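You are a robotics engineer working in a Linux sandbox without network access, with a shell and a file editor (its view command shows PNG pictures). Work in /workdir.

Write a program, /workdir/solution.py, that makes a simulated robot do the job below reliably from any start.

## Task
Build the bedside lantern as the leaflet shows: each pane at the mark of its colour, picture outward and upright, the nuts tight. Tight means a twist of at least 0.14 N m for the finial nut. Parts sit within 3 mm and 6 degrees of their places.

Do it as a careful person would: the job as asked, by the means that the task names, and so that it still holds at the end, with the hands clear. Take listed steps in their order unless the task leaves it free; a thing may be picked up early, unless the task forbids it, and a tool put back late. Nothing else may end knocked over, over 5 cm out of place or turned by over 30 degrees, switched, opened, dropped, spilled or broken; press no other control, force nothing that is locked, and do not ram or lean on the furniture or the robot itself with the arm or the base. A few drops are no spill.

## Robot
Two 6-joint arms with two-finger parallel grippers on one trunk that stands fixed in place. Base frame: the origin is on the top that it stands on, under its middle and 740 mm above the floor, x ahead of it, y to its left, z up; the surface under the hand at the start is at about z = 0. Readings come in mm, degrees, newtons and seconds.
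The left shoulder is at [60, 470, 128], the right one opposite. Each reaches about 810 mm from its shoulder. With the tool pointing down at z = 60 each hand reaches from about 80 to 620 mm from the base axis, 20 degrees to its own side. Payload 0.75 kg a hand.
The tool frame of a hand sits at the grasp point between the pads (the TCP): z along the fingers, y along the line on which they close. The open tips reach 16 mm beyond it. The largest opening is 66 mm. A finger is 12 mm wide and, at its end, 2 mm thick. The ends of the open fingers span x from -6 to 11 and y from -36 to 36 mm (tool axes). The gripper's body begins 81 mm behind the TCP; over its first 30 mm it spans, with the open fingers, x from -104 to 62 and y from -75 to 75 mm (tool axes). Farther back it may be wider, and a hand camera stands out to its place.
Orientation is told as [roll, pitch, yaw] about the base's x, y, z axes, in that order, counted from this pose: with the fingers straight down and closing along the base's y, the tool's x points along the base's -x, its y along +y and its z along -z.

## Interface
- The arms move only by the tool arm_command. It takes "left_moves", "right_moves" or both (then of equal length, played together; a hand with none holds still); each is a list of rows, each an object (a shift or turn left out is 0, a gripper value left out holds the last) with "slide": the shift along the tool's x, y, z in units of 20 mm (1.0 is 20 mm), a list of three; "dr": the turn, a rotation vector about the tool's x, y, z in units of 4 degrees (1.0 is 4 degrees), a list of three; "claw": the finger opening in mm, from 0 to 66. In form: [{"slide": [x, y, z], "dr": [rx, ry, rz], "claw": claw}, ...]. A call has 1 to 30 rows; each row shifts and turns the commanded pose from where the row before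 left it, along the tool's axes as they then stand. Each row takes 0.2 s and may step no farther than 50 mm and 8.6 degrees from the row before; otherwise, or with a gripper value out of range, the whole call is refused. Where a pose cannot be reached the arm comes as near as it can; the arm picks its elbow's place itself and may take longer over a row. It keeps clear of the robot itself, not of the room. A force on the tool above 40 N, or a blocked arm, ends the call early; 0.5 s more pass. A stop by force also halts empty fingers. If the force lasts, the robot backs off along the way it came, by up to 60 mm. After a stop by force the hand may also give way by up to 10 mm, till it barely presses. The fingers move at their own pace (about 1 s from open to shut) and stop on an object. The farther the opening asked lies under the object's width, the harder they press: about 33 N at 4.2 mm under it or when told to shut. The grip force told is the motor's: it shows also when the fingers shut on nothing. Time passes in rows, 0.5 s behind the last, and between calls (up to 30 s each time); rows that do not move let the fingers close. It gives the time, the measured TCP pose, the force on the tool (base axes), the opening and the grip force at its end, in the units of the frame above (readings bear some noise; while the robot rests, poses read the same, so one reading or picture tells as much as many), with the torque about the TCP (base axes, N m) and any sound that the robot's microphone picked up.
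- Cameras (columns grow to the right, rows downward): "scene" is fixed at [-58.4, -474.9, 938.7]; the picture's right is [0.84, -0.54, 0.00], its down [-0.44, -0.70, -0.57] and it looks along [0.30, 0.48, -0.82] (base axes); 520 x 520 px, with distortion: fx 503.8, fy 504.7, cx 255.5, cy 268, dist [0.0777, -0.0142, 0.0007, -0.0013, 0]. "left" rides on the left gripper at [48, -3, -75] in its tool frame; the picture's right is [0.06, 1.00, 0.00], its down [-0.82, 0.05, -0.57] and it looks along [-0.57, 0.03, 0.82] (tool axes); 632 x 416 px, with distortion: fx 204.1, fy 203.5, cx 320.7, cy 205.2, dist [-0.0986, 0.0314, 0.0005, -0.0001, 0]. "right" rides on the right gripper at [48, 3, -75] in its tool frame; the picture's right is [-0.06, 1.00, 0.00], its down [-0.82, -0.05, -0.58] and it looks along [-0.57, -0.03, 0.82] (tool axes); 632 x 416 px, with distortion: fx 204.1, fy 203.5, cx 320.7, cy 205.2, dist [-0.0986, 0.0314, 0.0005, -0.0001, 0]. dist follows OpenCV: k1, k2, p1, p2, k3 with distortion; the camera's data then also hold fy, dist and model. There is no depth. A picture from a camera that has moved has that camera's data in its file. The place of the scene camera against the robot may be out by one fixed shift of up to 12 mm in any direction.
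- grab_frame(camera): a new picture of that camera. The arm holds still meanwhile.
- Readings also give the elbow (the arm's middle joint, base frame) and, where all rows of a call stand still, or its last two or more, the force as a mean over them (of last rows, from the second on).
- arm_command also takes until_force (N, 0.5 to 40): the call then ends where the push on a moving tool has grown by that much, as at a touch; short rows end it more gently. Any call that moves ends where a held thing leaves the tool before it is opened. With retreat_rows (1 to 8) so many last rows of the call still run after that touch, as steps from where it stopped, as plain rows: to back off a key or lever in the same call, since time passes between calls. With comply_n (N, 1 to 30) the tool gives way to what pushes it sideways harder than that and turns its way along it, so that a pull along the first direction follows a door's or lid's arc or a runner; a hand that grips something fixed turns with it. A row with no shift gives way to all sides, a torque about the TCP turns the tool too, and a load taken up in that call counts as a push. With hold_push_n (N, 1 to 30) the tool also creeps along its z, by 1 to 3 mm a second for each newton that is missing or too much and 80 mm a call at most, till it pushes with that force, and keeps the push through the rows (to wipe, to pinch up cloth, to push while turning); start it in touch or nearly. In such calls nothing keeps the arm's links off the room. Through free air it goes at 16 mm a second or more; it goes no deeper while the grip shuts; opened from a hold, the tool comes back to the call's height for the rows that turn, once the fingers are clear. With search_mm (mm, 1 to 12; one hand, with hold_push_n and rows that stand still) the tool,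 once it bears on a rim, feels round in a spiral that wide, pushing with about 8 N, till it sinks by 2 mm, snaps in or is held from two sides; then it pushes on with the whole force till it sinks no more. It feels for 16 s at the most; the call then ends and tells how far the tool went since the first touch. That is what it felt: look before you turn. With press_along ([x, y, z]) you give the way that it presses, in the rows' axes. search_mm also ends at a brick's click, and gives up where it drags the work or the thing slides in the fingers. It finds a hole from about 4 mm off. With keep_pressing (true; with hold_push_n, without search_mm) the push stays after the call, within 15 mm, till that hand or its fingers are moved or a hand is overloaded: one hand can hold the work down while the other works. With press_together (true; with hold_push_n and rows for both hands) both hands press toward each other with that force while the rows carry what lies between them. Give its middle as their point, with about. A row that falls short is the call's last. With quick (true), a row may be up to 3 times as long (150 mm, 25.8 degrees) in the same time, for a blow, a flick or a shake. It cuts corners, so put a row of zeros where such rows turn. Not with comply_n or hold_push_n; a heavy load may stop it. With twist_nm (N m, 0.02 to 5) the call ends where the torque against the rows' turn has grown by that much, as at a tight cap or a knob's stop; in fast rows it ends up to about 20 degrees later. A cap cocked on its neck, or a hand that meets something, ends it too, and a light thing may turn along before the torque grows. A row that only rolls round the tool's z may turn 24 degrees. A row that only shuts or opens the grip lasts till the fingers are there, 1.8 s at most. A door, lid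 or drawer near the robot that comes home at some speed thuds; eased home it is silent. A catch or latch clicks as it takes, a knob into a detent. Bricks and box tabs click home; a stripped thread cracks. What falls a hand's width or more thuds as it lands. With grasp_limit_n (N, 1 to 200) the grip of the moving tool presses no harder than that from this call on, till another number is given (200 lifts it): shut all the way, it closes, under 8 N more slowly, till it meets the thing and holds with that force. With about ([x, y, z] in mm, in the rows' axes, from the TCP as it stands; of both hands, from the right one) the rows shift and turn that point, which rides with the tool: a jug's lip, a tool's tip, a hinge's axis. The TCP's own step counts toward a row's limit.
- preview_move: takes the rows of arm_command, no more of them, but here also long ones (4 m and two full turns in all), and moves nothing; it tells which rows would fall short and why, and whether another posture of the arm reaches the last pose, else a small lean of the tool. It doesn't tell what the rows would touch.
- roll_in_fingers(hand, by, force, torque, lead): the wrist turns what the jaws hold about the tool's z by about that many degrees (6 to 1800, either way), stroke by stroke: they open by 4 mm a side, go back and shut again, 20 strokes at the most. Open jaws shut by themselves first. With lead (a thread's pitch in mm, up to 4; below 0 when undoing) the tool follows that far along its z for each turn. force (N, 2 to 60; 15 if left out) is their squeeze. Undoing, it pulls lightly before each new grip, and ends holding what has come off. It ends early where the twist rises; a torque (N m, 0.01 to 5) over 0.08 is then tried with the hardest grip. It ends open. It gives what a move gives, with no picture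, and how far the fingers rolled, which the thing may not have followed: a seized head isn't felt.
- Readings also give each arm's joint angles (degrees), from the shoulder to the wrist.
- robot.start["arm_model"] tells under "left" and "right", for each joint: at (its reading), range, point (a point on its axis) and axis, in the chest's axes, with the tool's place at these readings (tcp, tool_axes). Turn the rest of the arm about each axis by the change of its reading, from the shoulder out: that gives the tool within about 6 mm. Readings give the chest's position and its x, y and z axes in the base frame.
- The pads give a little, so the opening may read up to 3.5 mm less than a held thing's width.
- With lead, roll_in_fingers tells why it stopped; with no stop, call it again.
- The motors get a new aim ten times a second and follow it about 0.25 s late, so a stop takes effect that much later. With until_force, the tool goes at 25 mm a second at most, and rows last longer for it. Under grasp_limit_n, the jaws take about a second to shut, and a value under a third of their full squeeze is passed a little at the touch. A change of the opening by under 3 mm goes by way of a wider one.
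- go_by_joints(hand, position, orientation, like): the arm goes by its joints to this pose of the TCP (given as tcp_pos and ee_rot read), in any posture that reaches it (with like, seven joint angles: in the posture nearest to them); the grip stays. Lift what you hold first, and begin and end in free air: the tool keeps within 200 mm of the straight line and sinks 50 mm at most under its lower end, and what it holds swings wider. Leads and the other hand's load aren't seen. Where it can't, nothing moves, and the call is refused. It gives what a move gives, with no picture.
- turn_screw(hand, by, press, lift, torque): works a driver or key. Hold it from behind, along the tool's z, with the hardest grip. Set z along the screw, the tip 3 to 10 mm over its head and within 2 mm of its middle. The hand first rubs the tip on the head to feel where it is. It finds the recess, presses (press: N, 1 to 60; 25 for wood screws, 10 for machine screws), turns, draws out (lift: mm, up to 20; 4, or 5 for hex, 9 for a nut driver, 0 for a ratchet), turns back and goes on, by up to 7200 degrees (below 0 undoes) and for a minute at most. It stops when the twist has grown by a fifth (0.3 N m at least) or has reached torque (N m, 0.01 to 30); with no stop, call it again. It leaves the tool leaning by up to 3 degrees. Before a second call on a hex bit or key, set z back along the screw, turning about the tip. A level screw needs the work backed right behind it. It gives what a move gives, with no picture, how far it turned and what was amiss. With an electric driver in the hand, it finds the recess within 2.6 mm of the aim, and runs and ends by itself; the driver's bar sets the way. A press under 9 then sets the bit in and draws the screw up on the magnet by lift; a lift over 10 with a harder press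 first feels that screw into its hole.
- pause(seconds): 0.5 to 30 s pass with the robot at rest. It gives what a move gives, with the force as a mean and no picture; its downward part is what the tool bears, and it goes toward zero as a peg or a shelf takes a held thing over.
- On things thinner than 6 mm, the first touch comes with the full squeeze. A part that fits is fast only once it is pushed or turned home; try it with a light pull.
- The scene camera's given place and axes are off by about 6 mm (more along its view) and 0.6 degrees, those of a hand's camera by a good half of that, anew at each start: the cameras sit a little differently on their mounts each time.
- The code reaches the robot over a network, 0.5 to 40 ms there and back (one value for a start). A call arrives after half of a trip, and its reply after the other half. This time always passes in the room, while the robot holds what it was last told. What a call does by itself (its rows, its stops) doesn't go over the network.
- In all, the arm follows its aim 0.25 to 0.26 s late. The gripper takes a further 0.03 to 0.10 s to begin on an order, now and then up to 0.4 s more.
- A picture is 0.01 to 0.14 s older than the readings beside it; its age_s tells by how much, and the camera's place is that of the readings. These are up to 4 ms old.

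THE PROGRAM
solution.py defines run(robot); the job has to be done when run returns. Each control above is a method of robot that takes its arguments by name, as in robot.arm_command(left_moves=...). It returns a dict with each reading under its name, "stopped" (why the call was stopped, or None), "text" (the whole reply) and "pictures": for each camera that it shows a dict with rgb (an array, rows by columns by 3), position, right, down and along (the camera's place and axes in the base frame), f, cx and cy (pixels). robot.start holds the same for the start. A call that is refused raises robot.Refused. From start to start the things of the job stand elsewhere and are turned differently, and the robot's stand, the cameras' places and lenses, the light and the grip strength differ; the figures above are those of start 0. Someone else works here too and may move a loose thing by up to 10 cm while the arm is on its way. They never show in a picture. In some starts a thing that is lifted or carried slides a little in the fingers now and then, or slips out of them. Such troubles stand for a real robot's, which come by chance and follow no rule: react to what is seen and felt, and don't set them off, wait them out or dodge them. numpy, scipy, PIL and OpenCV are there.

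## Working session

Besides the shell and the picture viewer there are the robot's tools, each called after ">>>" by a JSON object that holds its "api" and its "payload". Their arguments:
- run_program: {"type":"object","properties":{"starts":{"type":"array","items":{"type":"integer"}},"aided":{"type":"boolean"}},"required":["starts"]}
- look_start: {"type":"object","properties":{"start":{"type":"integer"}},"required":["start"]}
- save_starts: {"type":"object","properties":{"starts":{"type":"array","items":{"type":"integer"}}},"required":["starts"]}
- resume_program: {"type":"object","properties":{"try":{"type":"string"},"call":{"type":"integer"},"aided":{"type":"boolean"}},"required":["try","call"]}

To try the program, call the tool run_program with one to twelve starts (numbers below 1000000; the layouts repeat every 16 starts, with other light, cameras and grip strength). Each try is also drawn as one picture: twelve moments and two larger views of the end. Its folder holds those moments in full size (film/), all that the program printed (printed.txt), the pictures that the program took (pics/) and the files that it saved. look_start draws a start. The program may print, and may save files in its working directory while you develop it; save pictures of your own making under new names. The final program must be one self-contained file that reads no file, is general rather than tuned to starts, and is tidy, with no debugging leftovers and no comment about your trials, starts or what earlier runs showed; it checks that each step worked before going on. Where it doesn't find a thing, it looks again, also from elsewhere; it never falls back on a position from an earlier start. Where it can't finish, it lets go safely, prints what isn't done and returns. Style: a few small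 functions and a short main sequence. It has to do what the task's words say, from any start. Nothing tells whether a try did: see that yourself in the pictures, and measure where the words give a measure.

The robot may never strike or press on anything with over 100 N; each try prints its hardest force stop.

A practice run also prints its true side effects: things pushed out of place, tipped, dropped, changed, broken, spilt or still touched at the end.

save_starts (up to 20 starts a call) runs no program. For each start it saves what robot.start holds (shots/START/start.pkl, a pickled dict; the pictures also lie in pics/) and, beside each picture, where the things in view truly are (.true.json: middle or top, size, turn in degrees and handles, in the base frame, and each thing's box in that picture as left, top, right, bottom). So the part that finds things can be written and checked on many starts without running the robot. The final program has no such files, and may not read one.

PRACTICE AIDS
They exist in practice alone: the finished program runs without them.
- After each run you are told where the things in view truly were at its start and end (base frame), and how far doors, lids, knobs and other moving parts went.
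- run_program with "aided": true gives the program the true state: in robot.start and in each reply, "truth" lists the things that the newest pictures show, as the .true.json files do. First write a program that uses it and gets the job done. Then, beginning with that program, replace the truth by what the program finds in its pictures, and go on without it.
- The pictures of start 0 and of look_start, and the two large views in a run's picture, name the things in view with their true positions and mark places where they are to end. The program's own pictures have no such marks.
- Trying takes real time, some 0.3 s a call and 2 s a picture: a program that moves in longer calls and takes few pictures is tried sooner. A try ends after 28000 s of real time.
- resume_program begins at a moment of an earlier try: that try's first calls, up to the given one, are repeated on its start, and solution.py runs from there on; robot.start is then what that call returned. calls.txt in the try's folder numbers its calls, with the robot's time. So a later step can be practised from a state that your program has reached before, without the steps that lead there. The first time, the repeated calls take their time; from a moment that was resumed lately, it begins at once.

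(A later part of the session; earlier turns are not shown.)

```bash
cd /workdir; cat build.sh; wc -l src/*.py devtools.py tools/*; cat src/a_geometry.py src/b_shapes.py
```

```text
#!/bin/sh
cd /workdir; cat src/*.py > main.py; python3 -c "import main"
  117 src/a_geometry.py
  122 src/b_shapes.py
  246 src/c_vision.py
  216 src/d_arm.py
  278 src/e_look.py
  127 src/f_plan.py
  209 src/g_handle.py
  178 src/h_steps.py
  106 devtools.py
   30 tools/cl.py
   12 tools/crop.py
   75 tools/dry.py
   15 tools/entry.py
   15 tools/jt.py
   12 tools/layouts.py
    3 tools/lg.sh
   16 tools/m.py
   15 tools/plot.py
   18 tools/strokes.py
   25 tools/sv.py
   25 tools/topdown.py
 1860 total
"""Builds the bedside lantern: candle, posts, panes, top frame, nuts and roof on the base.

The hand cameras find the parts by colour and then follow them by their edges. One Kalman filter holds
the poses of all parts and the errors of both arms, so each picture also calibrates the arm that took it.
Lengths are in mm and angles in degrees; a pose is a 4 x 4 matrix.
"""
import contextlib
import functools
import itertools
import math
import operator

import cv2
import numpy as np
from numpy.linalg import inv, norm
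from scipy.spatial import ConvexHull
from scipy.spatial.transform import Rotation

RAD = math.pi / 180
X, Y, Z = np.eye(3)
first = operator.itemgetter(0)


class Failure(Exception):
    """The job cannot be finished."""


class Mishap(Failure):
    """A step went wrong, but may be tried again."""


# ---------------------------------------------------------------- geometry

def pose(shift=(0, 0, 0), turn=(0, 0, 0)):
    result = np.eye(4)
    result[:3, :3] = cv2.Rodrigues(np.array(turn, float) * RAD)[0]
    result[:3, 3] = shift
    return result


def unpose(frame):
    """Shift and rotation vector of a pose, as six numbers."""
    return np.r_[frame[:3, 3], Rotation.from_matrix(frame[:3, :3]).as_rotvec(degrees=True)]


def nudged(frame, step):
    return frame @ pose(step[:3], step[3:])


def shifted(frame, shift):
    return pose(shift) @ frame


def between(start, end, share):
    return nudged(start, share * unpose(inv(start) @ end))


def moved(frame, points):
    return np.asarray(points, float) @ frame[:3, :3].T + frame[:3, 3]


def unit(vectors):
    return vectors / (norm(vectors, axis=-1, keepdims=True) + 1e-12)


def heading(vector):
    return math.degrees(math.atan2(vector[1], vector[0]))


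def tilt(frame):
    return math.degrees(math.acos(np.clip(frame[2, 2], -1, 1)))


def adjoint(frame):
    """Turns a small step in the frame's own axes into a twist in its parent's axes."""
    axes = frame[:3, :3]
    return np.block([[axes, np.cross(frame[:3, 3], axes.T).T * RAD], [np.zeros((3, 3)), axes]])


def spread(slack):
    return np.diag(np.square(slack))


def pointing(place, yaw, lean=0, bank=0):
    """Tool pose with the fingers down, leaning forward along the yaw and banked to the side."""
    return pose(place, yaw * Z) @ pose(turn=(180 - lean) * Y) @ pose(turn=bank * X)


# ---------------------------------------------------------------- kinematics

UPPER_ARM, FOREARM, HAND = 305.94, 300.0, 199.7
LINKS = ((0, Z), (0, Y), (UPPER_ARM, Y), (0, Z), (FOREARM, Y), (0, Z))
LOWEST = np.array([-170, -85, 16, -150, 18, -168])
HIGHEST = np.array([170, 76, 158, 150, 121, 168])


def joint_frames(root, angles):
    """The frames of the six joints, and last that of the tool."""
    frames = []
    for (length, axis), angle in zip(LINKS, angles):
        root = root @ pose(length * Z, angle * axis)
        frames.append(root)
    return frames + [root @ pose(HAND * Z)]


def joint_angles(root, tool):
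    """Inverse kinematics, elbow up. Out of reach, the elbow comes out straight."""
    tool = inv(root) @ tool
    wrist = tool[:3, 3] - HAND * tool[:3, 2]
    elbow = math.acos(np.clip((wrist @ wrist - UPPER_ARM ** 2 - FOREARM ** 2) / (2 * UPPER_ARM * FOREARM), -1, 1))
    shoulder = (math.atan2(norm(wrist[:2]), wrist[2])
                - math.atan2(FOREARM * math.sin(elbow), UPPER_ARM + FOREARM * math.cos(elbow)))
    rest = inv(pose(turn=heading(wrist) * Z) @ pose(turn=(shoulder + elbow) / RAD * Y)) @ tool
    return np.array([heading(wrist), shoulder / RAD, elbow / RAD,
                     heading(rest[:2, 2]), tilt(rest), heading(rest[2, :2] * (-1, 1))])


# ---------------------------------------------------------------- shapes

def box(low, high):
    return np.array(list(itertools.product(*zip(low, high))), float)


def circle(radius, height, corners=24, centre=(0, 0)):
    angles = (np.arange(corners) + 0.5) * 2 * math.pi / corners
    return np.c_[centre[0] + radius * np.cos(angles), centre[1] + radius * np.sin(angles), np.full(corners, height)]


def lathe(profile, corners=24, centre=(0, 0)):
    return np.vstack([circle(radius, height, corners, centre) for radius, height in profile])


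def rectangle(low, high, height):
    return box((*low, height), (*high, height))[[0, 2, 6, 4]]


def fourfold(*parts):
    return [moved(pose(turn=90 * k * Z), part) for k in range(4) for part in parts]


class Shape:
    """Convex solids and loops drawn on their top faces, with sample points along all edges."""

    def __init__(self, solids, loops=(), spacing=3.0):
        self.solids, self.planes, edges = solids, [], []
        for corners in solids:
            hull = ConvexHull(corners)
            self.planes.append(np.unique(hull.equations.round(5), axis=0))
            for i, neighbours in enumerate(hull.neighbors):
                for j in neighbours[neighbours > i]:
                    faces = hull.equations[[i, j], :3]
                    if faces[0] @ faces[1] < 0.9999:
                        edges.append((*corners[np.intersect1d(hull.simplices[i], hull.simplices[j])], *faces))
        edges += [(a, b, Z, Z) for loop in loops for a, b in zip(loop, np.roll(loop, 1, axis=0))]
        rows = []
        for a, b, one, other in edges:
            count = math.ceil(norm(b - a) / spacing)
            rows += [(a + (b - a) * (k + 0.5) / count, (b - a) / count, one, other) for k in range(count)]
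        self.samples = np.array(rows)
        bend = (self.samples[:, 2] * self.samples[:, 3]).sum(1)
        self.sharp = (bend < 0.8) | (bend > 0.9999)
        corners = np.vstack(solids)
        self.middle = (corners.min(0) + corners.max(0)) / 2
        self.radius = norm(corners - self.middle, axis=1).max()
        points = np.vstack([corners, self.samples[:, 0]])
        self.points = points[np.unique((points / 5).round(), axis=0, return_index=True)[1]]

    def edges(self, eye):
        """Points and steps along the outline and the sharp edges that face an eye."""
        front = ((eye - self.samples[:, :1]) * self.samples[:, 2:]).sum(2) > 0
        return self.samples[(front[:, 0] != front[:, 1]) | (front[:, 0] & self.sharp), :2]

    def hides(self, points, eye):
        hidden, rays = np.zeros(len(points), bool), unit(points - eye)
        if not np.any(norm(np.cross(self.middle - eye, rays), axis=1) < self.radius):
            return hidden
        for planes in self.planes:
            near = points @ planes[:, :3].T + planes[:, 3] + 0.2
            rate = planes[:, :3] @ eye + planes[:, 3] + 0.2 - near + 1e-9
            crossing = -near / rate
            hidden |= np.where(rate < 0, crossing, 0).max(1).clip(0) < np.where(rate > 0, crossing, 1).min(1).clip(None, 1)
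        return hidden

    def distances(self, points):
        return np.min([(points @ planes[:, :3].T + planes[:, 3]).max(-1) for planes in self.planes], axis=0)


def gap_between(one, here, other, there):
    """A lower bound for the distance between two placed shapes; below zero where they overlap."""
    apart = norm(moved(here, one.middle) - moved(there, other.middle)) - one.radius - other.radius
    if apart > 50:
        return apart
    relative = inv(there) @ here
    return min(other.distances(moved(relative, one.points)).min(), one.distances(moved(inv(relative), other.points)).min())


def gap_among(these, those):
    return min((gap_between(*one, *other) for one in these for other in those), default=np.inf)


BOARD_TOP, BASE_TOP, ROD_TOP, PITCH, SOCKET = 9, 22, 154, 55, 18
POST_HEIGHT, PANE_HEIGHT, FRAME_HEIGHT = 120, 115, 8
ROD = lathe([(2.1, BASE_TOP), (2.1, ROD_TOP)], 12, (PITCH, PITCH))
BASE = Shape([box((-80, -80, 0), (80, 80, BASE_TOP)), *fourfold(ROD)],
             fourfold(rectangle((64.9, -25.4), (74.9, 25.4), BASE_TOP)), 4)
POST = Shape([box((-11, -11, 0), (11, 11, POST_HEIGHT))],
             [circle(2.8, POST_HEIGHT, 12), *fourfold(rectangle((6.7, -2), (11, 2), POST_HEIGHT))])
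PANE = Shape([box((-1.5, -48, 0), (1.5, 48, PANE_HEIGHT))])
FRAME = Shape([box((-75, -75, 0), (75, 75, FRAME_HEIGHT))],
              [rectangle((-34, -34), (34, 34), FRAME_HEIGHT), *fourfold(circle(2.8, FRAME_HEIGHT, 12, (PITCH, PITCH)))])
NUT = Shape([lathe([(9.8, 0), (9.8, 12.7), (2.2, 24)])], spacing=2)
CANDLE = Shape([lathe([(19, 0), (19, 38)]), lathe([(2, 38), (4.3, 45), (0.8, 58)], 12)])
ROOF = Shape([box((-33, -33, 0), (33, 33, 6)), np.vstack([box((-40, -40, 6), (40, 40, 10)), rectangle((-4, -4), (4, 4), 28)]),
              lathe([(6, 28), (6, 43), (4.8, 44)], 12)])

FINGER = np.array([(8.8, 0.25, 16.5), (-1.15, -0.12, 15.5), (15.2, 17.5, -19), (-18.5, 4.74, -31)])


def fingers(gap):
    return [(FINGER + gap / 2 * Y) * (1, side, 1) for side in (1, -1)]


@functools.lru_cache(None)
def jaws(gap):
    finger = np.vstack([rectangle((-2, 0), (9.5, 2.5), 16.5), box((-27, 0, -68), (27, 24, -35))]) + gap / 2 * Y
    return Shape([finger, finger * (1, -1, 1)], spacing=6)


HOUSING = Shape([box((-31, -81, -100), (31, 81, -64)), box((27, -16, -97), (67, 16, -68)),
                 box((-110, -27, -139), (-36, 27, -80)), box((-36, -36, -228), (36, 36, -97))], spacing=12)
ARM_TUBE = Shape([box((-38, -38, -30), (38, 38, FOREARM - 30))], spacing=25)
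BOARD_SIZE = np.array([340, 780])
BOARD = Shape([box((*-BOARD_SIZE / 2, 0), (*BOARD_SIZE / 2, BOARD_TOP - 2))], spacing=500)
LEAFLET = Shape([np.vstack([rectangle((200, -215), (400, 215), 0), rectangle((372, -215), (378, 215), 275)])], spacing=20)
TABLE = Shape([box((-400, -900, -100), (900, 900, -2)), box((830, -900, 0), (930, 900, 900))], spacing=500)
MAST = Shape([lathe([(50, 0), (50, 40), (33, 100)], 12), np.vstack([circle(22, 100, 8), circle(35, 900, 8, (-290, 0))])], spacing=15)
ARM_FOOT = Shape([box((-105, -105, -128), (105, 105, -105)), lathe([(80, -128), (80, 30)], 8)], spacing=20)
```

```bash
cd /workdir; cat src/c_vision.py
```

```text
# ---------------------------------------------------------------- pictures

def camera_pose(picture):
    result = pose(picture["position"])
    result[:3, :3] = Rotation.from_matrix(np.c_[picture["right"], picture["down"], picture["along"]]).as_matrix()
    return result


class Photo:
    """A picture from a hand's camera, with the arm's reading and the part that its own fingers leave free."""

    def __init__(self, picture, arm):
        self.arm, self.reading, self.gap, self.rgb = arm, arm.reading, arm.gap, picture["rgb"]
        self.angles, self.other_arm = arm.joints.angles, arm.other.body(arm.other.joints.angles, arm.other.gap)
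        self.focal = np.array([picture["f"], picture["fy"]])
        self.centre = np.array([picture["cx"], picture["cy"]])
        self.dist = np.array(picture["dist"], float)

    def free(self):
        height, width = self.rgb.shape[:2]
        free = np.pad(np.ones((height - 64, width - 8), np.uint8), ((4, 60), (4, 4)))
        for finger, border in zip(fingers(self.gap), (width, 0)):
            a, b, c, d = self.pixels(moved(inv(self.arm.camera.local), finger))
            outline = np.int32([[b, a, c, c - (0, 14), (border, c[1] - 22), (border, height), (d[0], height), d]])
            cv2.polylines(cv2.fillPoly(free, outline, 0), outline, True, 0, 7)
        return free

    @functools.lru_cache(4)
    def smoothed(self):
        return cv2.GaussianBlur(np.sqrt(self.rgb.astype(np.float32) + 8) / 5, (0, 0), 0.6)

    @property
    def eye(self):
        return self.arm.tool_at(self.angles) @ self.arm.camera.local

    @contextlib.contextmanager
    def recalled(self):
        """For the while, sets the arm's estimate to where this photo was taken."""
        present = self.arm.reading
        self.arm.follow(self.reading)
        yield
        self.arm.follow(present)

    def pixels(self, points):
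        """Where points, given in the camera's axes, lie in the picture."""
        x, y = np.moveaxis(np.clip(points[..., :2] / np.maximum(points[..., 2:], 1e-3), -3, 3), -1, 0)
        k1, k2, p1, p2 = self.dist[:4]
        square = x * x + y * y
        gain = 1 + k1 * square + k2 * square ** 2 + 2 * (p1 * y + p2 * x)
        return np.stack([x * gain + p2 * square, y * gain + p1 * square], -1) * self.focal + self.centre

    def shows(self, points):
        column, row = np.moveaxis(self.pixels(points).round().astype(int), -1, 0)
        height, width = self.free.shape
        return (self.free[row.clip(0, height - 1), column.clip(0, width - 1)] > 0) & (points[..., 2] > 20)

    def project(self, frame, edges):
        """Pixels and normals of edge samples, their lengths in pixels, and how a step of the frame moves them."""
        points = moved(frame, edges[:, 0])
        pixels = self.pixels(points)
        slope = (self.pixels(points[:, None] + 0.01 * frame[:3, :3].T) - pixels[:, None]) * 100
        along = np.einsum("nk,nkj->nj", edges[:, 1], slope)
        normals = unit(along)[:, ::-1] * (-1, 1)
        across = np.einsum("nkj,nj->nk", slope, normals)
        return pixels, normals, norm(along, axis=1), np.c_[across, np.cross(edges[:, 0], across) * RAD]

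    def contrast(self, pixels, normals, reach):
        """Edge strength across each sample, in steps of half a pixel from -reach to reach."""
        offsets = np.arange(-reach - 0.5, reach + 0.6, 0.5)[:, None]
        values = 0
        for side in (-1.2, 0, 1.2):
            where = np.float32((pixels + side * normals[:, ::-1] * (1, -1))[:, None] + offsets * normals[:, None])
            values += cv2.remap(self.smoothed(), where, None, cv2.INTER_CUBIC, borderMode=cv2.BORDER_REPLICATE) / 3
        return norm(values[:, 2:] - values[:, :-2], axis=-1)


def nearest_edges(strength, reach):
    """Offset in pixels and trust of the best edge in each contrast profile."""
    inner, offsets = strength[:, 1:-1], np.arange(-reach + 0.5, reach, 0.5)
    peaks = (inner >= strength[:, :-2]) & (inner > strength[:, 2:])
    best = (peaks * np.sqrt(inner) * np.exp(-(offsets / reach) ** 2)).argmax(1)
    rows = np.arange(len(best))
    a, b, c = (strength[rows, best + k] for k in range(3))
    trust = peaks[rows, best] * np.clip(b / 0.09 - 0.3, 0, 1)
    return offsets[best] + np.clip(0.25 * (a - c) / np.minimum(a - 2 * b + c, -1e-6), -0.5, 0.5), trust


def coarse_step(views, cov):
    """Random search, within the uncertainty, for the step that lays the edges best on those in the photos."""
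    projected = [photo.project(frame, edges[::1 + len(edges) * len(views) // 250]) for photo, frame, edges in views]
    _, _, lengths, slopes = map(np.concatenate, zip(*projected))
    slopes = slopes @ np.linalg.cholesky(cov)
    spread = np.percentile(norm(slopes, axis=1), 70)
    if spread < 0.7:
        return np.zeros(6)
    reach = int(min(4 * spread + 3, 60))
    strength = np.vstack([view[0].contrast(pixels, normals, reach) for view, (pixels, normals, _, _) in zip(views, projected)])
    strength = strength / (strength + 0.12)
    strength = (strength - cv2.blur(strength, (25, 1))) * np.float32(lengths.clip(0, 3) / lengths.clip(0, 3).sum())[:, None]
    random, best, size = np.random.default_rng(0), np.zeros((1, 6)), 1.2
    while size * spread > 0.25:
        steps = np.vstack([best, best[random.integers(len(best), size=1200)] + size * random.normal(size=(1200, 6))])
        smooth = cv2.GaussianBlur(strength, (25, 1), min(4, 0.5 * size * spread))
        columns = (2 * (steps @ slopes.T + reach) + 0.5).astype(int).clip(0, 4 * reach)
        score = smooth[np.arange(len(slopes)), columns].sum(1) - 0.002 * (steps ** 2).sum(1)
        best, size = steps[np.argsort(-score)[:20]], size * 0.5
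    return np.linalg.cholesky(cov) @ best[0]


def fit_edges(photo, frame, edges, cov):
    """The step of the frame that fits the picture, its covariance, and the share of edges that are found."""
    step = coarse_step([(photo, frame, edges)], cov)
    for reach in (3, 2, 2):
        pixels, normals, lengths, slopes = photo.project(nudged(frame, step), edges)
        offsets, trust = nearest_edges(photo.contrast(pixels, normals, reach), reach)
        wanted, lengths = offsets + slopes @ step, lengths.clip(0, 4) / 4
        for scale in (reach / 2, 0.7, 0.5):
            weights = trust * lengths / (1 + ((slopes @ step - wanted) / scale) ** 2) ** 2 / 0.5 ** 2
            left = inv(inv(cov) + slopes.T @ (slopes * weights[:, None]))
            step = left @ slopes.T @ (weights * wanted)
    return step, left, (trust * lengths)[abs(slopes @ step - wanted) < 0.8].sum() / lengths.sum()


# ---------------------------------------------------------------- the estimate

class Node:
    """A frame that rides on a parent; its small error is six numbers of the filter's state."""

    def __init__(self, scene, parent=None, local=np.eye(4), slack=np.zeros(6), shape=None, name=""):
        self.scene, self.shape, self.name, self.grasp = scene, shape, name, None
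        self.columns = slice(len(scene.cov), len(scene.cov) + 6)
        scene.cov = np.pad(scene.cov, (0, 6))
        scene.nodes.append(self)
        self.put(parent, local, slack)

    def put(self, parent, local, slack, depth=0):
        """Moves the frame to a new parent, on which it is guided for `depth` upward."""
        self.parent, self.local, self.depth = parent, local, depth
        self.scene.cov[self.columns] = self.scene.cov[:, self.columns] = 0
        self.loosen(slack)

    def loosen(self, slack):
        self.scene.cov[self.columns, self.columns] += spread(slack)

    def correct(self, step):
        self.local = nudged(self.local, step)

    @property
    def world(self):
        return self.local if self.parent is None else self.parent.world @ self.local

    def own_twists(self):
        return adjoint(self.world)

    def twists(self):
        """How each number of the state moves this frame."""
        twists = np.zeros((6, len(self.scene.cov))) if self.parent is None else self.parent.twists()
        twists[:, self.columns] = self.own_twists()
        return twists


class Joints(Node):
    """The joints of an arm, whose true angles lie off the readings by constant amounts."""
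    angles = offsets = np.zeros(6)

    def correct(self, step):
        self.offsets = self.offsets + step

    @property
    def world(self):
        return joint_frames(self.parent.world, self.angles + self.offsets)[-1]

    def own_twists(self):
        frames = joint_frames(self.parent.world, self.angles + self.offsets)
        return np.array([adjoint(frame)[:, 3:] @ axis for frame, (_, axis) in zip(frames, LINKS)]).T


class Scene:
    """All frames, and the covariance of their errors."""

    def __init__(self):
        self.cov, self.nodes = np.zeros((0, 0)), []
        self.fixtures = [(TABLE, pose()), (MAST, pose())]
        self.table, self.board = Node(self), pose()

    def floor(self, point, margin=0):
        """The height of the board or the table under a point."""
        return BOARD_TOP * bool(np.all(abs(moved(inv(self.board), point)[:2]) < BOARD_SIZE / 2 + margin))

    @property
    def things(self):
        return [node for node in self.nodes if node.shape is not None]

    def clearance(self, body, ignored=()):
        """The distance between some placed shapes and all else but the arms."""
        return gap_among(body, [(thing.shape, thing.world) for thing in self.things if thing not in ignored] + self.fixtures)

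    def visible_edges(self, photo, thing, frame):
        """The edges that the photo would show of a thing at this pose, with those of all parts mounted on it."""
        eye, seen = photo.eye, []
        parts = [part for part in self.things if thing in (part, part.parent)]
        placed = [(part.shape, frame @ inv(thing.world) @ part.world) for part in parts]
        for shape, place in placed:
            edges = shape.edges(moved(inv(place), eye[:3, 3]))
            seen.append(np.stack([moved(place, edges[:, 0]), edges[:, 1] @ place[:3, :3].T], 1))
        edges = np.vstack(seen)
        edges = edges[photo.shows(moved(inv(eye), edges[:, 0]))]
        placed += [(other.shape, other.world) for other in self.things if other not in parts]
        for shape, place in placed + photo.other_arm:
            edges = edges[~shape.hides(moved(inv(place), edges[:, 0]), moved(inv(place), eye[:3, 3]))]
        return np.stack([moved(inv(frame), edges[:, 0]), edges[:, 1] @ frame[:3, :3]], 1)

    def relation(self, camera, thing):
        """How the state moves a thing against a camera, and the covariance of that."""
        effect = inv(adjoint(thing.world)) @ (thing.twists() - camera.twists())
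        return effect, effect @ self.cov @ effect.T + spread([0.12, 0.12, 0.12, 0.06, 0.06, 0.06])

    def update(self, camera, thing, step, left):
        """Takes in that the thing, seen from the camera, lies this step away, with this covariance left."""
        effect, cov = self.relation(camera, thing)
        gain = self.cov @ effect.T @ inv(cov)
        self.cov = self.cov - gain @ (cov - left) @ gain.T
        self.cov = (self.cov + self.cov.T) / 2
        for node in self.nodes:
            node.correct(gain[node.columns] @ step)

    def hint(self, photo, thing, frame, slack):
        """Takes in a rough sighting of the thing."""
        camera, weights = photo.arm.camera, 1 / np.square(slack)
        with photo.recalled():
            left = inv(inv(self.relation(camera, thing)[1]) + np.diag(weights))
            self.update(camera, thing, left @ (weights * unpose(inv(thing.world) @ frame)), left)

    def measure(self, photo, thing, edges=None, needed=0.4):
        """Fits a thing to a photo and, if enough of its edges are found, updates all. None if it is not in view."""
        camera = photo.arm.camera
        edges = self.visible_edges(photo, thing, thing.world) if edges is None else edges
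        if len(edges) < 12:
            return None
        step, left, found = fit_edges(photo, inv(camera.world) @ thing.world, edges, self.relation(camera, thing)[1])
        if found >= needed:
            self.update(camera, thing, step, left)
        return found
```

```bash
cd /workdir; cat src/d_arm.py src/e_look.py
```

```text
# ---------------------------------------------------------------- the arms

REACH_OF_JOINTS = np.array([9, 9, 7, 4, 4, 2])


class Arm:
    """One arm: its calibrated tool and camera, and its motion."""

    def __init__(self, robot, scene, name):
        self.robot, self.scene, self.name = robot, scene, name
        self.side = 1 if name == "left" else -1
        self.root = pose((60, 470 * self.side, 128))
        self.other, self.mount, self.tension = None, None, np.zeros(6)
        scene.fixtures.append((ARM_FOOT, self.root))
        self.stand = Node(scene, None, self.root, (4, 2, 1.5, 0.25, 0.25, 0.25))
        self.joints = Joints(scene, self.stand, slack=(0.8, 0.5, 0.5, 2.5, 1.5, 2.5))
        self.tool = Node(scene, self.joints, slack=(0.5, 0.5, 0.7, 0.15, 0.15, 0.15))
        picture = robot.start["pictures"][name]
        self.note(robot.start)
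        self.command, self.claw, self.in_step = self.reading, 66, False
        self.camera = Node(scene, self.tool, inv(self.reading) @ camera_pose(picture), (2.5, 2.5, 5, 0.3, 0.3, 0.3))

    def note(self, reply):
        self.reply = reply
        turn = Rotation.from_euler("xyz", reply[self.name + "_ee_rot"], degrees=True).as_rotvec(degrees=True)
        self.follow(pose(reply[self.name + "_tcp_pos"], turn) @ pose(turn=180 * Y))
        self.gap = reply[self.name + "_finger_gap"]
        self.force, self.twist = np.array(reply[self.name + "_contact_force"]), reply[self.name + "_moment"][2]

    def follow(self, reading):
        angles = joint_angles(self.root, reading)
        if self.joints.angles.any():
            travel = min(norm((angles - self.joints.angles) * (2, 2, 2, 1, 1, 1)) / 150, 1)
            self.tool.loosen(np.array([0.25, 0.25, 0.25, 0.06, 0.06, 0.06]) * math.sqrt(travel))
        self.reading, self.joints.angles = reading, angles

    def solve(self, tool):
        """The joint readings at which the tool truly has this pose."""
        return joint_angles(self.stand.local, tool @ inv(self.tool.local)) - self.joints.offsets

    def tool_at(self, angles):
        return joint_frames(self.stand.local, angles + self.joints.offsets)[-1] @ self.tool.local

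    def reaches(self, tool):
        angles = self.solve(tool)
        return bool(np.all((LOWEST <= angles) & (angles <= HIGHEST)))

    def play(self, path, claw=None):
        """Commands a list of joint angles, one for each row."""
        self.claw = self.claw if claw is None else claw
        for batch in itertools.batched(path, 30):
            rows = []
            for angles in batch:
                goal = joint_frames(self.root, angles)[-1]
                step, self.command = unpose(inv(self.command) @ goal), goal
                rows.append({"slide": list(step[:3] / 20), "dr": list(step[3:] / 4), "claw": self.claw})
            self.note(self.robot.arm_command(**{self.name + "_moves": rows}))
            if self.reply["stopped"]:
                self.command, self.in_step = self.reading, False
                return False
        return True

    def get_in_step(self):
        """After a stop the robot's own aim is known only roughly; an absolute move sets it anew."""
        turn = Rotation.from_matrix((self.command @ pose(turn=180 * Y))[:3, :3]).as_euler("xyz", degrees=True)
        with contextlib.suppress(self.robot.Refused):
            self.note(self.robot.go_by_joints(hand=self.name, position=list(self.command[:3, 3]), orientation=list(turn),
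                                              like=self.reply[self.name + "_joint angles"]))
            self.in_step = True

    @property
    def held(self):
        return [thing for thing in self.scene.things if thing.parent is self.tool]

    @property
    def aim(self):
        return joint_angles(self.root, self.command)

    def allowance(self, angles):
        """How far the command has to lie ahead of the joints, against their friction and the arm's weight."""
        upper, fore = np.sin(np.cumsum(angles[1:3]) * RAD)
        load = upper + 0.75 * fore
        return self.tension * (0.1, 0.05 + 0.5 * abs(load), 0.48, 0.1, 0.15, 0.08) - (0, 0.95 * load, 0.5 * fore, 0, 0, 0)

    def rows(self, waypoints, pace, lead=0):
        """Commands, row by row, for a way through the waypoints at about this many mm a row, with a soft start and stop."""
        fine = [self.aim]
        for start, goal in itertools.pairwise([self.joints.angles, *waypoints]):
            count = 1 + int(abs(goal - start).max() / 2)
            for angles in np.linspace(start, goal, count + 1)[1:]:
                self.tension = np.clip(self.tension + (goal - start) / count / 0.12, -1, 1)
                fine.append(angles + self.allowance(angles) + lead)
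        frames = [joint_frames(self.root, angles)[-1] for angles in fine]
        steps = np.array([unpose(inv(a) @ b) for a, b in zip(frames, frames[1:])])
        cost = np.r_[0, np.cumsum(np.maximum(norm(steps[:, :3], axis=1) / pace, norm(steps[:, 3:], axis=1) / 8) + 1e-6)]
        speed = np.ones(1) if cost[-1] <= 0.5 else np.r_[0.5, np.ones(max(math.ceil(cost[-1] - 1), 0)), 0.5]
        marks = np.cumsum(speed) / speed.sum() * cost[-1]
        return list(np.array([np.interp(marks, cost, column) for column in np.array(fine).T]).T)

    def body(self, angles, claw):
        frames = joint_frames(self.stand.local, angles + self.joints.offsets)
        tool = frames[-1] @ self.tool.local
        return [(jaws(round(claw)), tool), (HOUSING, tool), (ARM_TUBE, frames[3])]

    def clearance(self, angles, claw, alone=False):
        """The distance between the arm, with what it holds, and all else."""
        body = self.body(angles, claw) + [(thing.shape, self.tool_at(angles) @ thing.local) for thing in self.held]
        other = [] if alone else self.other.body(self.other.joints.angles, self.other.gap)
        return min(self.scene.clearance(body, self.held), gap_among(body, other) - 25)

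    def raised(self, tool, height):
        """This pose higher up, drawn in toward the shoulder as far as the reach demands."""
        inward = unit((self.root[:3, 3] - tool[:3, 3]) * (1, 1, 0))
        poses = (shifted(tool, height * Z + step * inward) for step in range(0, 200, 10))
        return next(filter(self.reaches, poses), tool)

    def route(self, tool, claw):
        """Joint waypoints of a clear way to this pose, or None."""
        start, goal = self.joints.angles, self.solve(tool)
        if self.clearance(goal, claw) < 3:
            return None
        at_ends = min(self.clearance(start, claw), self.clearance(goal, claw)) - 1.5

        @functools.cache
        def clear(a, b, needed):
            steps = list(np.linspace(a, b, 2 + int(norm(np.subtract(b, a) * REACH_OF_JOINTS) / 20)))
            return all(self.clearance(angles, claw) > needed for angles in steps[3::4] + steps)

        lifts = sorted(itertools.product((0, 40, 90, 160, 240), repeat=2), key=sum)
        detours = [[], [self.home], *([pointing((x, y * self.side, 300), -60 * self.side, 30)] for x in (280, 400) for y in (150, 0))]
        for margin, detour, (up, down) in itertools.product((14, 6), detours, lifts):
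            way = [start, *map(self.solve, (self.raised(self.tool.world, up), *detour, self.raised(tool, down))), goal]
            if all(clear(tuple(a), tuple(b), min(margin, at_ends)) for a, b in itertools.pairwise(way)):
                return way[1:]
        return None

    def try_travel(self, tool, claw=None):
        """By a clear way to a true tool pose. Tells if there was a way."""
        if not self.in_step:
            self.get_in_step()
        way = self.route(tool, max(self.gap, claw or 0))
        if way is None:
            return False
        path = self.rows(way, 35)
        if not self.play(path + path[-1:], claw):
            raise Mishap(f"the {self.name} arm was stopped on its way")
        return True

    def travel(self, tool, claw=None):
        """Goes to a pose, and to that end sends the arms home if they are in each other's way."""
        for mover in (self.other, self, self.other, self):
            if self.try_travel(tool, claw):
                return
            if mover.away:
                mover.try_travel(mover.home)
        raise Mishap(f"the {self.name} arm finds no clear way")

    @property
    def home(self):
        return pointing((135, 345 * self.side, 280), -60 * self.side)

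    @property
    def away(self):
        return norm(self.tool.world - self.home) > 40

    def park(self):
        if self.away:
            self.travel(self.home)

    def slide(self, tool):
        """On a straight line to a true tool pose, keeping up whatever lead the command has over the joints."""
        lead, start = self.aim - self.joints.angles - self.allowance(self.joints.angles), self.tool.world
        count = 1 + int(norm(tool[:3, 3] - start[:3, 3]) / 10)
        return self.play(self.rows([self.solve(between(start, tool, (k + 1) / count)) for k in range(count)], 12, lead))

    def relax(self):
        """Takes the command back to the joints, so that the hand presses on nothing."""
        self.tension = np.zeros(6)
        self.play(self.rows([self.joints.angles], 12))

    def shift(self, way):
        return self.slide(shifted(self.tool.world, way))

    def steer(self, local, target, tolerance=0.5):
        """Swings a frame that rides on the tool over a target from the wrist alone, whose light joints stick the least."""
        for _ in range(5):
            tool = self.tool.world
            frame, wrist = tool @ local, moved(tool, -HAND * Z)
            error = np.r_[(target - frame)[:2, 3], 0, 0.8 * unpose(target @ inv(frame))[5]]
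            effect = np.c_[np.cross(np.eye(3), frame[:3, 3] - wrist) * RAD * (1, 1, 0.3), 0.8 * Z].T
            turn = np.linalg.lstsq(effect, error)[0]
            if norm(effect @ turn) < tolerance:
                return
            self.slide(pose(wrist, turn) @ pose(-wrist) @ tool)

    def wiggle(self):
        """Small circles of the wrist, which free a part that has caught in its guides."""
        angles = np.arange(12) * math.pi / 3
        self.play([*self.aim + np.c_[np.zeros((12, 3)), np.sin(angles), np.cos(angles), 1.5 * np.sin(angles / 2)], self.aim])

    def roll(self, angle):
        """Turns the last joint alone."""
        start = self.aim
        return self.play(np.linspace(start, np.r_[start[:5], angle], 2 + int(abs(angle - start[5]) / 22.5))[1:])

    def grip(self, claw):
        self.play([self.aim] * 3, claw)

    def photo(self):
        picture = self.robot.grab_frame(camera=self.name)["pictures"][self.name]
        if self.mount is None:
            self.mount = inv(self.reading) @ camera_pose(picture)
        self.follow(camera_pose(picture) @ inv(self.mount))
        return Photo(picture, self)


# ---------------------------------------------------------------- looking

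def look(photo, things=None):
    """Updates the estimate from a photo. Gives the share of edges found for each thing in view."""
    eye, scene = photo.eye[:3, 3], photo.arm.scene
    things = things or [thing for thing in scene.things if thing.parent not in scene.things and thing.shape.radius > 50]
    ranges = {thing: norm(thing.world[:3, 3] - eye) / thing.shape.radius for thing in things}
    with photo.recalled():
        found = {thing: scene.measure(photo, thing) for thing in sorted(things, key=ranges.get) if ranges[thing] < 28}
    return {thing: share for thing, share in found.items() if share is not None}


def measure_mount(photo):
    """Finds the camera's place on the gripper from the outline of the open fingers."""
    shares = np.linspace(0.05, 0.95, 12)[:, None]
    edges = np.vstack([np.stack([finger[a] + shares * (finger[b] - finger[a]), 0 * shares + (finger[b] - finger[a]) / 12], 1)
                       for finger in fingers(photo.gap) for a, b in ((0, 2), (1, 3), (0, 1))])
    return photo.arm.scene.measure(photo, photo.arm.tool, edges, 0.6)


def gaze(arm, target, azimuth, dip, distance, roll=0):
    """The tool pose at which the camera sees the target in the free part of its picture."""
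    turn = pointing((0, 0, 0), azimuth, 90 - dip)
    eye = target - distance * turn[:3, 2]
    turn = turn @ pose(turn=roll * Z) @ pose(turn=10 * Y)
    return shifted(turn, eye - turn[:3, :3] @ arm.camera.local[:3, 3])


def best_fit(photo, thing, guesses, slack):
    """Fits the thing from each of several poses. Gives the largest share of edges found, and that fit's pose."""
    eye, fits = photo.eye, [(0, guesses[0])]
    for guess in guesses:
        edges = thing.scene.visible_edges(photo, thing, guess)
        if len(edges) >= 12:
            step, _, found = fit_edges(photo, inv(eye) @ guess, edges, spread(slack))
            fits.append((found, nudged(guess, step)))
    return max(fits, key=first)


# ---------------------------------------------------------------- finding things by their colours

CELL = 3
GRID = np.stack(np.meshgrid(np.arange(-60, 680, CELL), np.arange(-560, 640, CELL), 0, indexing="ij"), -1)[:, :, 0]
MARKS = ("green", "blue", "red", "yellow")
COLOURS = {  # hue, its tolerance, least saturation, least and greatest brightness against the surroundings
    "green": (112, 30, 0.25, 0.25, 9), "blue": (218, 25, 0.2, 0.25, 9), "red": (5, 12, 0.5, 0.6, 9),
    "yellow": (44, 10, 0.55, 0.7, 9), "wood": (16, 16, 0.22, 0.08, 0.85), "brass": (41, 9, 0.55, 0.15, 9)}

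POSTS_IN_JIG = [pose((-120, 140 + 66 * k, BOARD_TOP)) for k in range(4)]
PANES_IN_JIG = [pose((x, y, BOARD_TOP), -1.5 * Y) @ pose(turn=180 * Z) for x in (-20, 100) for y in (170, 305)]
FRAME_IN_JIG = pose((65, -205, 21))
RACKS = Shape([moved(place, box((-8, -45, 0), (8, 45, 16))) for place in PANES_IN_JIG]
              + [moved(FRAME_IN_JIG, box((-75, -75, -12), (75, 75, -6)))], spacing=20)
POST_PLACES = np.array([place[:3, 3] for place in POSTS_IN_JIG])

PATTERNS = {  # colour, height, weight, and the points where to look for it
    BASE: [(colour, BOARD_TOP + BASE_TOP, weight, moved(pose(turn=90 * k * Z), points)) for k, colour in enumerate(MARKS)
           for weight, points in ((0.25, box((68, -15, 0), (72, 15, 0))[::2]), (-0.25, [(45, 0, 0), (95, 0, 0)]))],
    BOARD: [("wood", 29, 0.5, circle(57, 0, 8, FRAME_IN_JIG[:2, 3])), ("wood", 29, -0.25, circle(12, 0, 4, FRAME_IN_JIG[:2, 3])),
            ("wood", 29, -0.25, circle(105, 0, 8, FRAME_IN_JIG[:2, 3])),
            ("wood", 110, 0.5, POST_PLACES), ("wood", 110, -0.5, POST_PLACES + 33 * Y)],
    ROOF: [("wood", 16, 0.6, circle(42, 0, 4)), ("wood", 16, -0.6, circle(62, 0, 8)), ("brass", 40, 0.5, circle(3, 0, 4))],
    CANDLE: [("white", 38, 2, circle(11, 0, 8)), ("white", 38, -2, circle(34, 0, 12))],
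    FRAME: [("wood", 20, 1, circle(57, 0, 8)), ("wood", 20, -0.5, circle(12, 0, 4)), ("wood", 20, -0.5, circle(105, 0, 8))],
    POST: [("wood", height, weight, circle(radius, 0, 4)) for height in (60, 110) for weight, radius in ((0.5, 4), (-0.5, 30))],
    NUT: [("brass", 15, 1, circle(4, 0, 4)), ("brass", 15, -1, circle(24, 0, 8))],
}
PATTERN_YAWS = {BASE: range(0, 360, 6), BOARD: range(-10, 11, 2), ROOF: range(0, 90, 10), FRAME: range(0, 90, 6)}


def coloured(photo, colour):
    """How much each pixel has of this colour."""
    hue, saturation, value = cv2.split(cv2.cvtColor(photo.rgb.astype(np.float32), cv2.COLOR_RGB2HSV))
    value = value / np.percentile(value[photo.free > 0], 80)
    if colour == "white":
        return np.float32(value * (1 - saturation)).clip(0.5)
    middle, tolerance, least, darkest, brightest = COLOURS[colour]
    return np.float32((abs((hue - middle + 180) % 360 - 180) < tolerance) & (saturation > least)
                      & (darkest < value) & (value < brightest))


def plan_view(photos, colour, height):
    """For each cell of the grid, how much of this colour the photos show at this height over it."""
    total, views = 0.03 * (colour == "white"), 0.05
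    for photo in photos:
        points = moved(inv(photo.eye), GRID + height * Z)
        weight = photo.shows(points) * np.minimum(1, (380 / norm(points, axis=-1)) ** 3)
        total += weight * cv2.remap(coloured(photo, colour), np.float32(photo.pixels(points)), None, cv2.INTER_LINEAR)
        views += weight
    view = np.float32(total / views)
    return cv2.GaussianBlur(cv2.dilate(view, np.ones((3, 3))) if colour in MARKS else view, (0, 0), 0.8)


def spot(photos, shape, penalty=0):
    """The score and the pose on the table at which a shape's pattern of colours fits the photos best."""
    views = {(colour, height): None for colour, height, _, _ in PATTERNS[shape]}
    views = {key: plan_view(photos, *key) for key in views}
    options = []
    for yaw in PATTERN_YAWS.get(shape, [0]):
        score = sum(weight / len(points) * np.roll(views[colour, height], -cells, (0, 1))
                    for colour, height, weight, points in PATTERNS[shape]
                    for cells in (moved(pose(turn=yaw * Z), points)[:, :2] / CELL).round().astype(int)) - penalty
        cell = np.unravel_index(score.argmax(), score.shape)
        options.append((score[cell], pose(GRID[cell], yaw * Z)))
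    return max(options, key=first)


def taken(scene, sought=None):
    """The cells of the grid on which other things stand."""
    placed = [(thing.shape, thing.world) for thing in scene.things if sought not in (thing, thing.parent)] + scene.fixtures
    return sum(shape.distances(moved(inv(place), GRID + 20 * Z)) < (14 if shape is NUT else 10) for shape, place in placed) > 0


def on_floor(scene, place):
    return shifted(place, scene.floor(place[:3, 3]) * Z)


# ---------------------------------------------------------------- taking stock

SURVEY = (  # for the right arm: the point looked at, azimuth, dip, distance and roll
    (280, 20, 65, 50, 380, 0), (280, 20, 90, 45, 380, 60), (280, 20, 45, 48, 380, 80), (280, 10, 42, 55, 380, 0),
    (280, 20, 65, 42, 400, -70), (280, 20, 95, 50, 380, -50), (280, -40, 65, 65, 330, 0), (140, -60, 100, 65, 340, 0),
    (420, -230, 30, 65, 330, 0), (430, -400, 5, 65, 330, 0), (250, -330, 40, 85, 320, 0))
PANE_HUES = {"green": 90, "blue": 200, "red": 22, "yellow": 47}


def survey(arms):
    """Photos of the whole table from both hands."""
    photos = []
    for arm in arms:
        arm.other.park()
        for x, y, azimuth, dip, distance, roll in SURVEY:
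            with contextlib.suppress(Mishap):
                arm.travel(gaze(arm, (x, -arm.side * y, 20), -arm.side * azimuth, dip, distance, -arm.side * roll), 66)
                photos.append(arm.photo())
                measure_mount(photos[-1])
    return photos


def find_base(photos, base):
    """Finds the base by its four marks, and ties each photo that shows it well to it."""
    sightings = sorted(((*spot([photo], BASE), photo) for photo in photos), key=first, reverse=True)
    base.put(base.scene.table, shifted(sightings[0][1], BOARD_TOP * Z), (40, 40, 3, 2, 2, 10))
    tied = 0
    for _, rough, photo in sightings[:16]:
        found, frame = best_fit(photo, base, [shifted(rough, BOARD_TOP * Z)], (6, 6, 12, 3, 3, 3))
        if found > 0.65:
            base.scene.hint(photo, base, frame, (2, 2, 3, 1, 1, 1))
            look(photo)
            tied += 1
    return tied >= 2


def pane_hue(photos, pane):
    """The usual hue along the border of a pane's face."""
    face = np.array([(0, y, z) for y in (-38, 38) for z in range(35, 110, 10)] + [(0, y, 105) for y in range(-30, 31, 10)])
    pixels = []
    for photo in photos:
        points, eye = moved(pane.world, face), photo.eye
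        for other in pane.scene.things:
            if other is not pane:
                points = points[~other.shape.hides(moved(inv(other.world), points), moved(inv(other.world), eye[:3, 3]))]
        points = moved(inv(eye), points)
        columns, rows = photo.pixels(points[photo.shows(points)]).round().astype(int).T
        pixels += list(photo.rgb[rows, columns])
    return np.median((cv2.cvtColor(np.float32([pixels]), cv2.COLOR_RGB2HSV)[0, :, 0] + 40) % 360) - 40


def find_jig(photos, scene):
    """Finds the board on which the posts, the panes and the top frame stand ready, and tells the panes apart."""
    score, board = spot(photos, BOARD)
    if score < 0.4:
        raise Failure("the posts and the top frame are not to be seen")
    jig = Node(scene, scene.table, board, (4, 4, 0.3, 0.05, 0.05, 1))
    posts = [Node(scene, jig, place, (1, 1, 0.3, 0.3, 0.3, 1), POST, "post") for place in POSTS_IN_JIG]
    panes = [Node(scene, jig, place, (1, 1, 0.3, 0.3, 1, 1), PANE, "pane") for place in PANES_IN_JIG]
    frame = Node(scene, jig, FRAME_IN_JIG, (1, 1, 0.3, 0.3, 0.3, 1), FRAME, "top frame")
    for part in posts + panes:
        part.depth = 16
    for photo in photos:
        look(photo)
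    scene.board = jig.world
    scene.fixtures += [(shape, jig.world) for shape in (BOARD, RACKS, LEAFLET)]
    hues = {pane: pane_hue(photos, pane) for pane in panes}
    panes = min(itertools.permutations(panes),
                key=lambda order: sum((hues[pane] - PANE_HUES[colour]) ** 2 for pane, colour in zip(order, MARKS)))
    for pane, colour in zip(panes, MARKS):
        pane.name = colour + " pane"
    return posts, panes, frame


def find_loose(photos, scene, shape, name):
    return Node(scene, scene.table, on_floor(scene, spot(photos, shape, taken(scene))[1]), ASKEW, shape, name)


def photos_of(arm, target, distance):
    """Photos of a point from up to three sides."""
    outward, photos = heading(target - arm.root[:3, 3]), []
    for turn in (-50, 50, 0):
        for share, back, dip in itertools.product((1, 0.5), (0, 50, 120), (50, 65, 35, 80) if turn else (70, 55, 40, 85)):
            view = gaze(arm, target, outward + turn * share, dip, distance + back)
            if arm.reaches(view) and arm.clearance(arm.solve(view), 66, alone=True) > 20:
                arm.travel(view, 66)
                photos.append(arm.photo())
                break
    return photos


def joint_fit(photos, thing, frame, cov):
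    """Fits the thing to several photos at once. Gives the share of edges found in each that shows it, and the pose."""
    for scale in (1, 0.6, 0.3):
        views = [(photo, inv(photo.eye) @ frame, thing.scene.visible_edges(photo, thing, frame)) for photo in photos]
        views = [view for view in views if len(view[2]) >= 12]
        if views:
            frame = nudged(frame, coarse_step(views, cov * scale ** 2))
    return [best_fit(view[0], thing, [frame], (0.6, 0.6, 0.6, 0.3, 0.3, 0.3))[0] for view in views], frame


def lying(height, lean, middle):
    return [pose(height * Z, yaw * Z) @ pose(turn=lean * Y) @ pose(-middle * Z) for yaw in range(0, 360, 20)]


SNUG, LEVEL, ASKEW = (0.6, 0.6, 0.6, 0.5, 0.5, 0.5), (3, 3, 3, 0.3, 0.3, 6), (5, 5, 5, 7, 7, 6)
TURNED = [pose(turn=yaw * Z) for yaw in range(0, 90, 15)]
STANDING = {CANDLE: [pose()], NUT: [pose()], ROOF: TURNED, FRAME: TURNED, POST: TURNED}
FALLEN = {CANDLE: lying(19, 90, 20), NUT: lying(10, 116, 9)}


def fit_at(photos, thing, guess):
    """Tries the ways in which the thing may stand or lie at this place. Gives the best one's score, pose and slack."""
    shape, fits = thing.shape, []
    ground = pose((*moved(guess, shape.middle)[:2], moved(guess, shape.points)[:, 2].min()))
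    standing = [ground @ attitude for attitude in STANDING.get(shape, ())]
    fallen = [ground @ attitude for attitude in FALLEN.get(shape, ())]
    others = [(other.shape, other.world) for other in thing.scene.things if other.shape is shape and other is not thing]
    for frames, slack, bonus in (([guess, *standing, *fallen], ASKEW, 0), (standing, LEVEL, 0.07)):
        for shares, frame in (joint_fit(photos, thing, frame, spread(slack)) for frame in frames):
            possible = len(shares) > 1 and gap_among([(shape, frame)], others) > -3
            fits.append((np.mean(shares) + bonus if possible else 0, frame, slack))
    return max(fits, key=first)


def inspect(arms, thing):
    """Looks closely at the thing's supposed place and around it, and finds how it stands or lies. Tells if it is there."""
    scene, middle = thing.scene, moved(thing.world, thing.shape.middle)
    arm = min(arms, key=lambda arm: norm(middle - arm.root[:3, 3]))
    photos = photos_of(arm, middle, 150 + thing.shape.radius)
    found, frame, slack = fit_at(photos, thing, thing.world)
    if found < 0.85 and thing.shape in PATTERNS:
        barred = taken(scene, thing) | (norm((GRID - middle)[..., :2], axis=-1) > 130)
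        spotted = fit_at(photos, thing, on_floor(scene, spot(photos, thing.shape, barred)[1]))
        if spotted[0] > found + 0.07:
            found, frame, slack = spotted
    if found < 0.52:
        return False
    if norm(frame[:3, 3] - thing.world[:3, 3]) > 7:
        thing.parent, thing.depth = scene.table, 0
    thing.put(thing.parent, inv(thing.parent.world) @ frame, np.divide(slack, 3), thing.depth)
    for photo in photos:
        look(photo, [thing])
    return True


def locate(arms, thing):
    """Finds the thing where it is supposed to be or, failing that, anywhere on the table."""
    if inspect(arms, thing):
        return
    scene = thing.scene
    photos, barred = survey(arms), taken(scene, thing)
    for _ in range(3 if thing.shape in PATTERNS else 0):
        place = spot(photos, thing.shape, barred)[1]
        thing.put(scene.table, on_floor(scene, place), ASKEW)
        if inspect(arms, thing):
            return
        barred |= norm(GRID - place[:3, 3], axis=-1) < 30
    raise Failure(f"the {thing.name} is not to be found")
```

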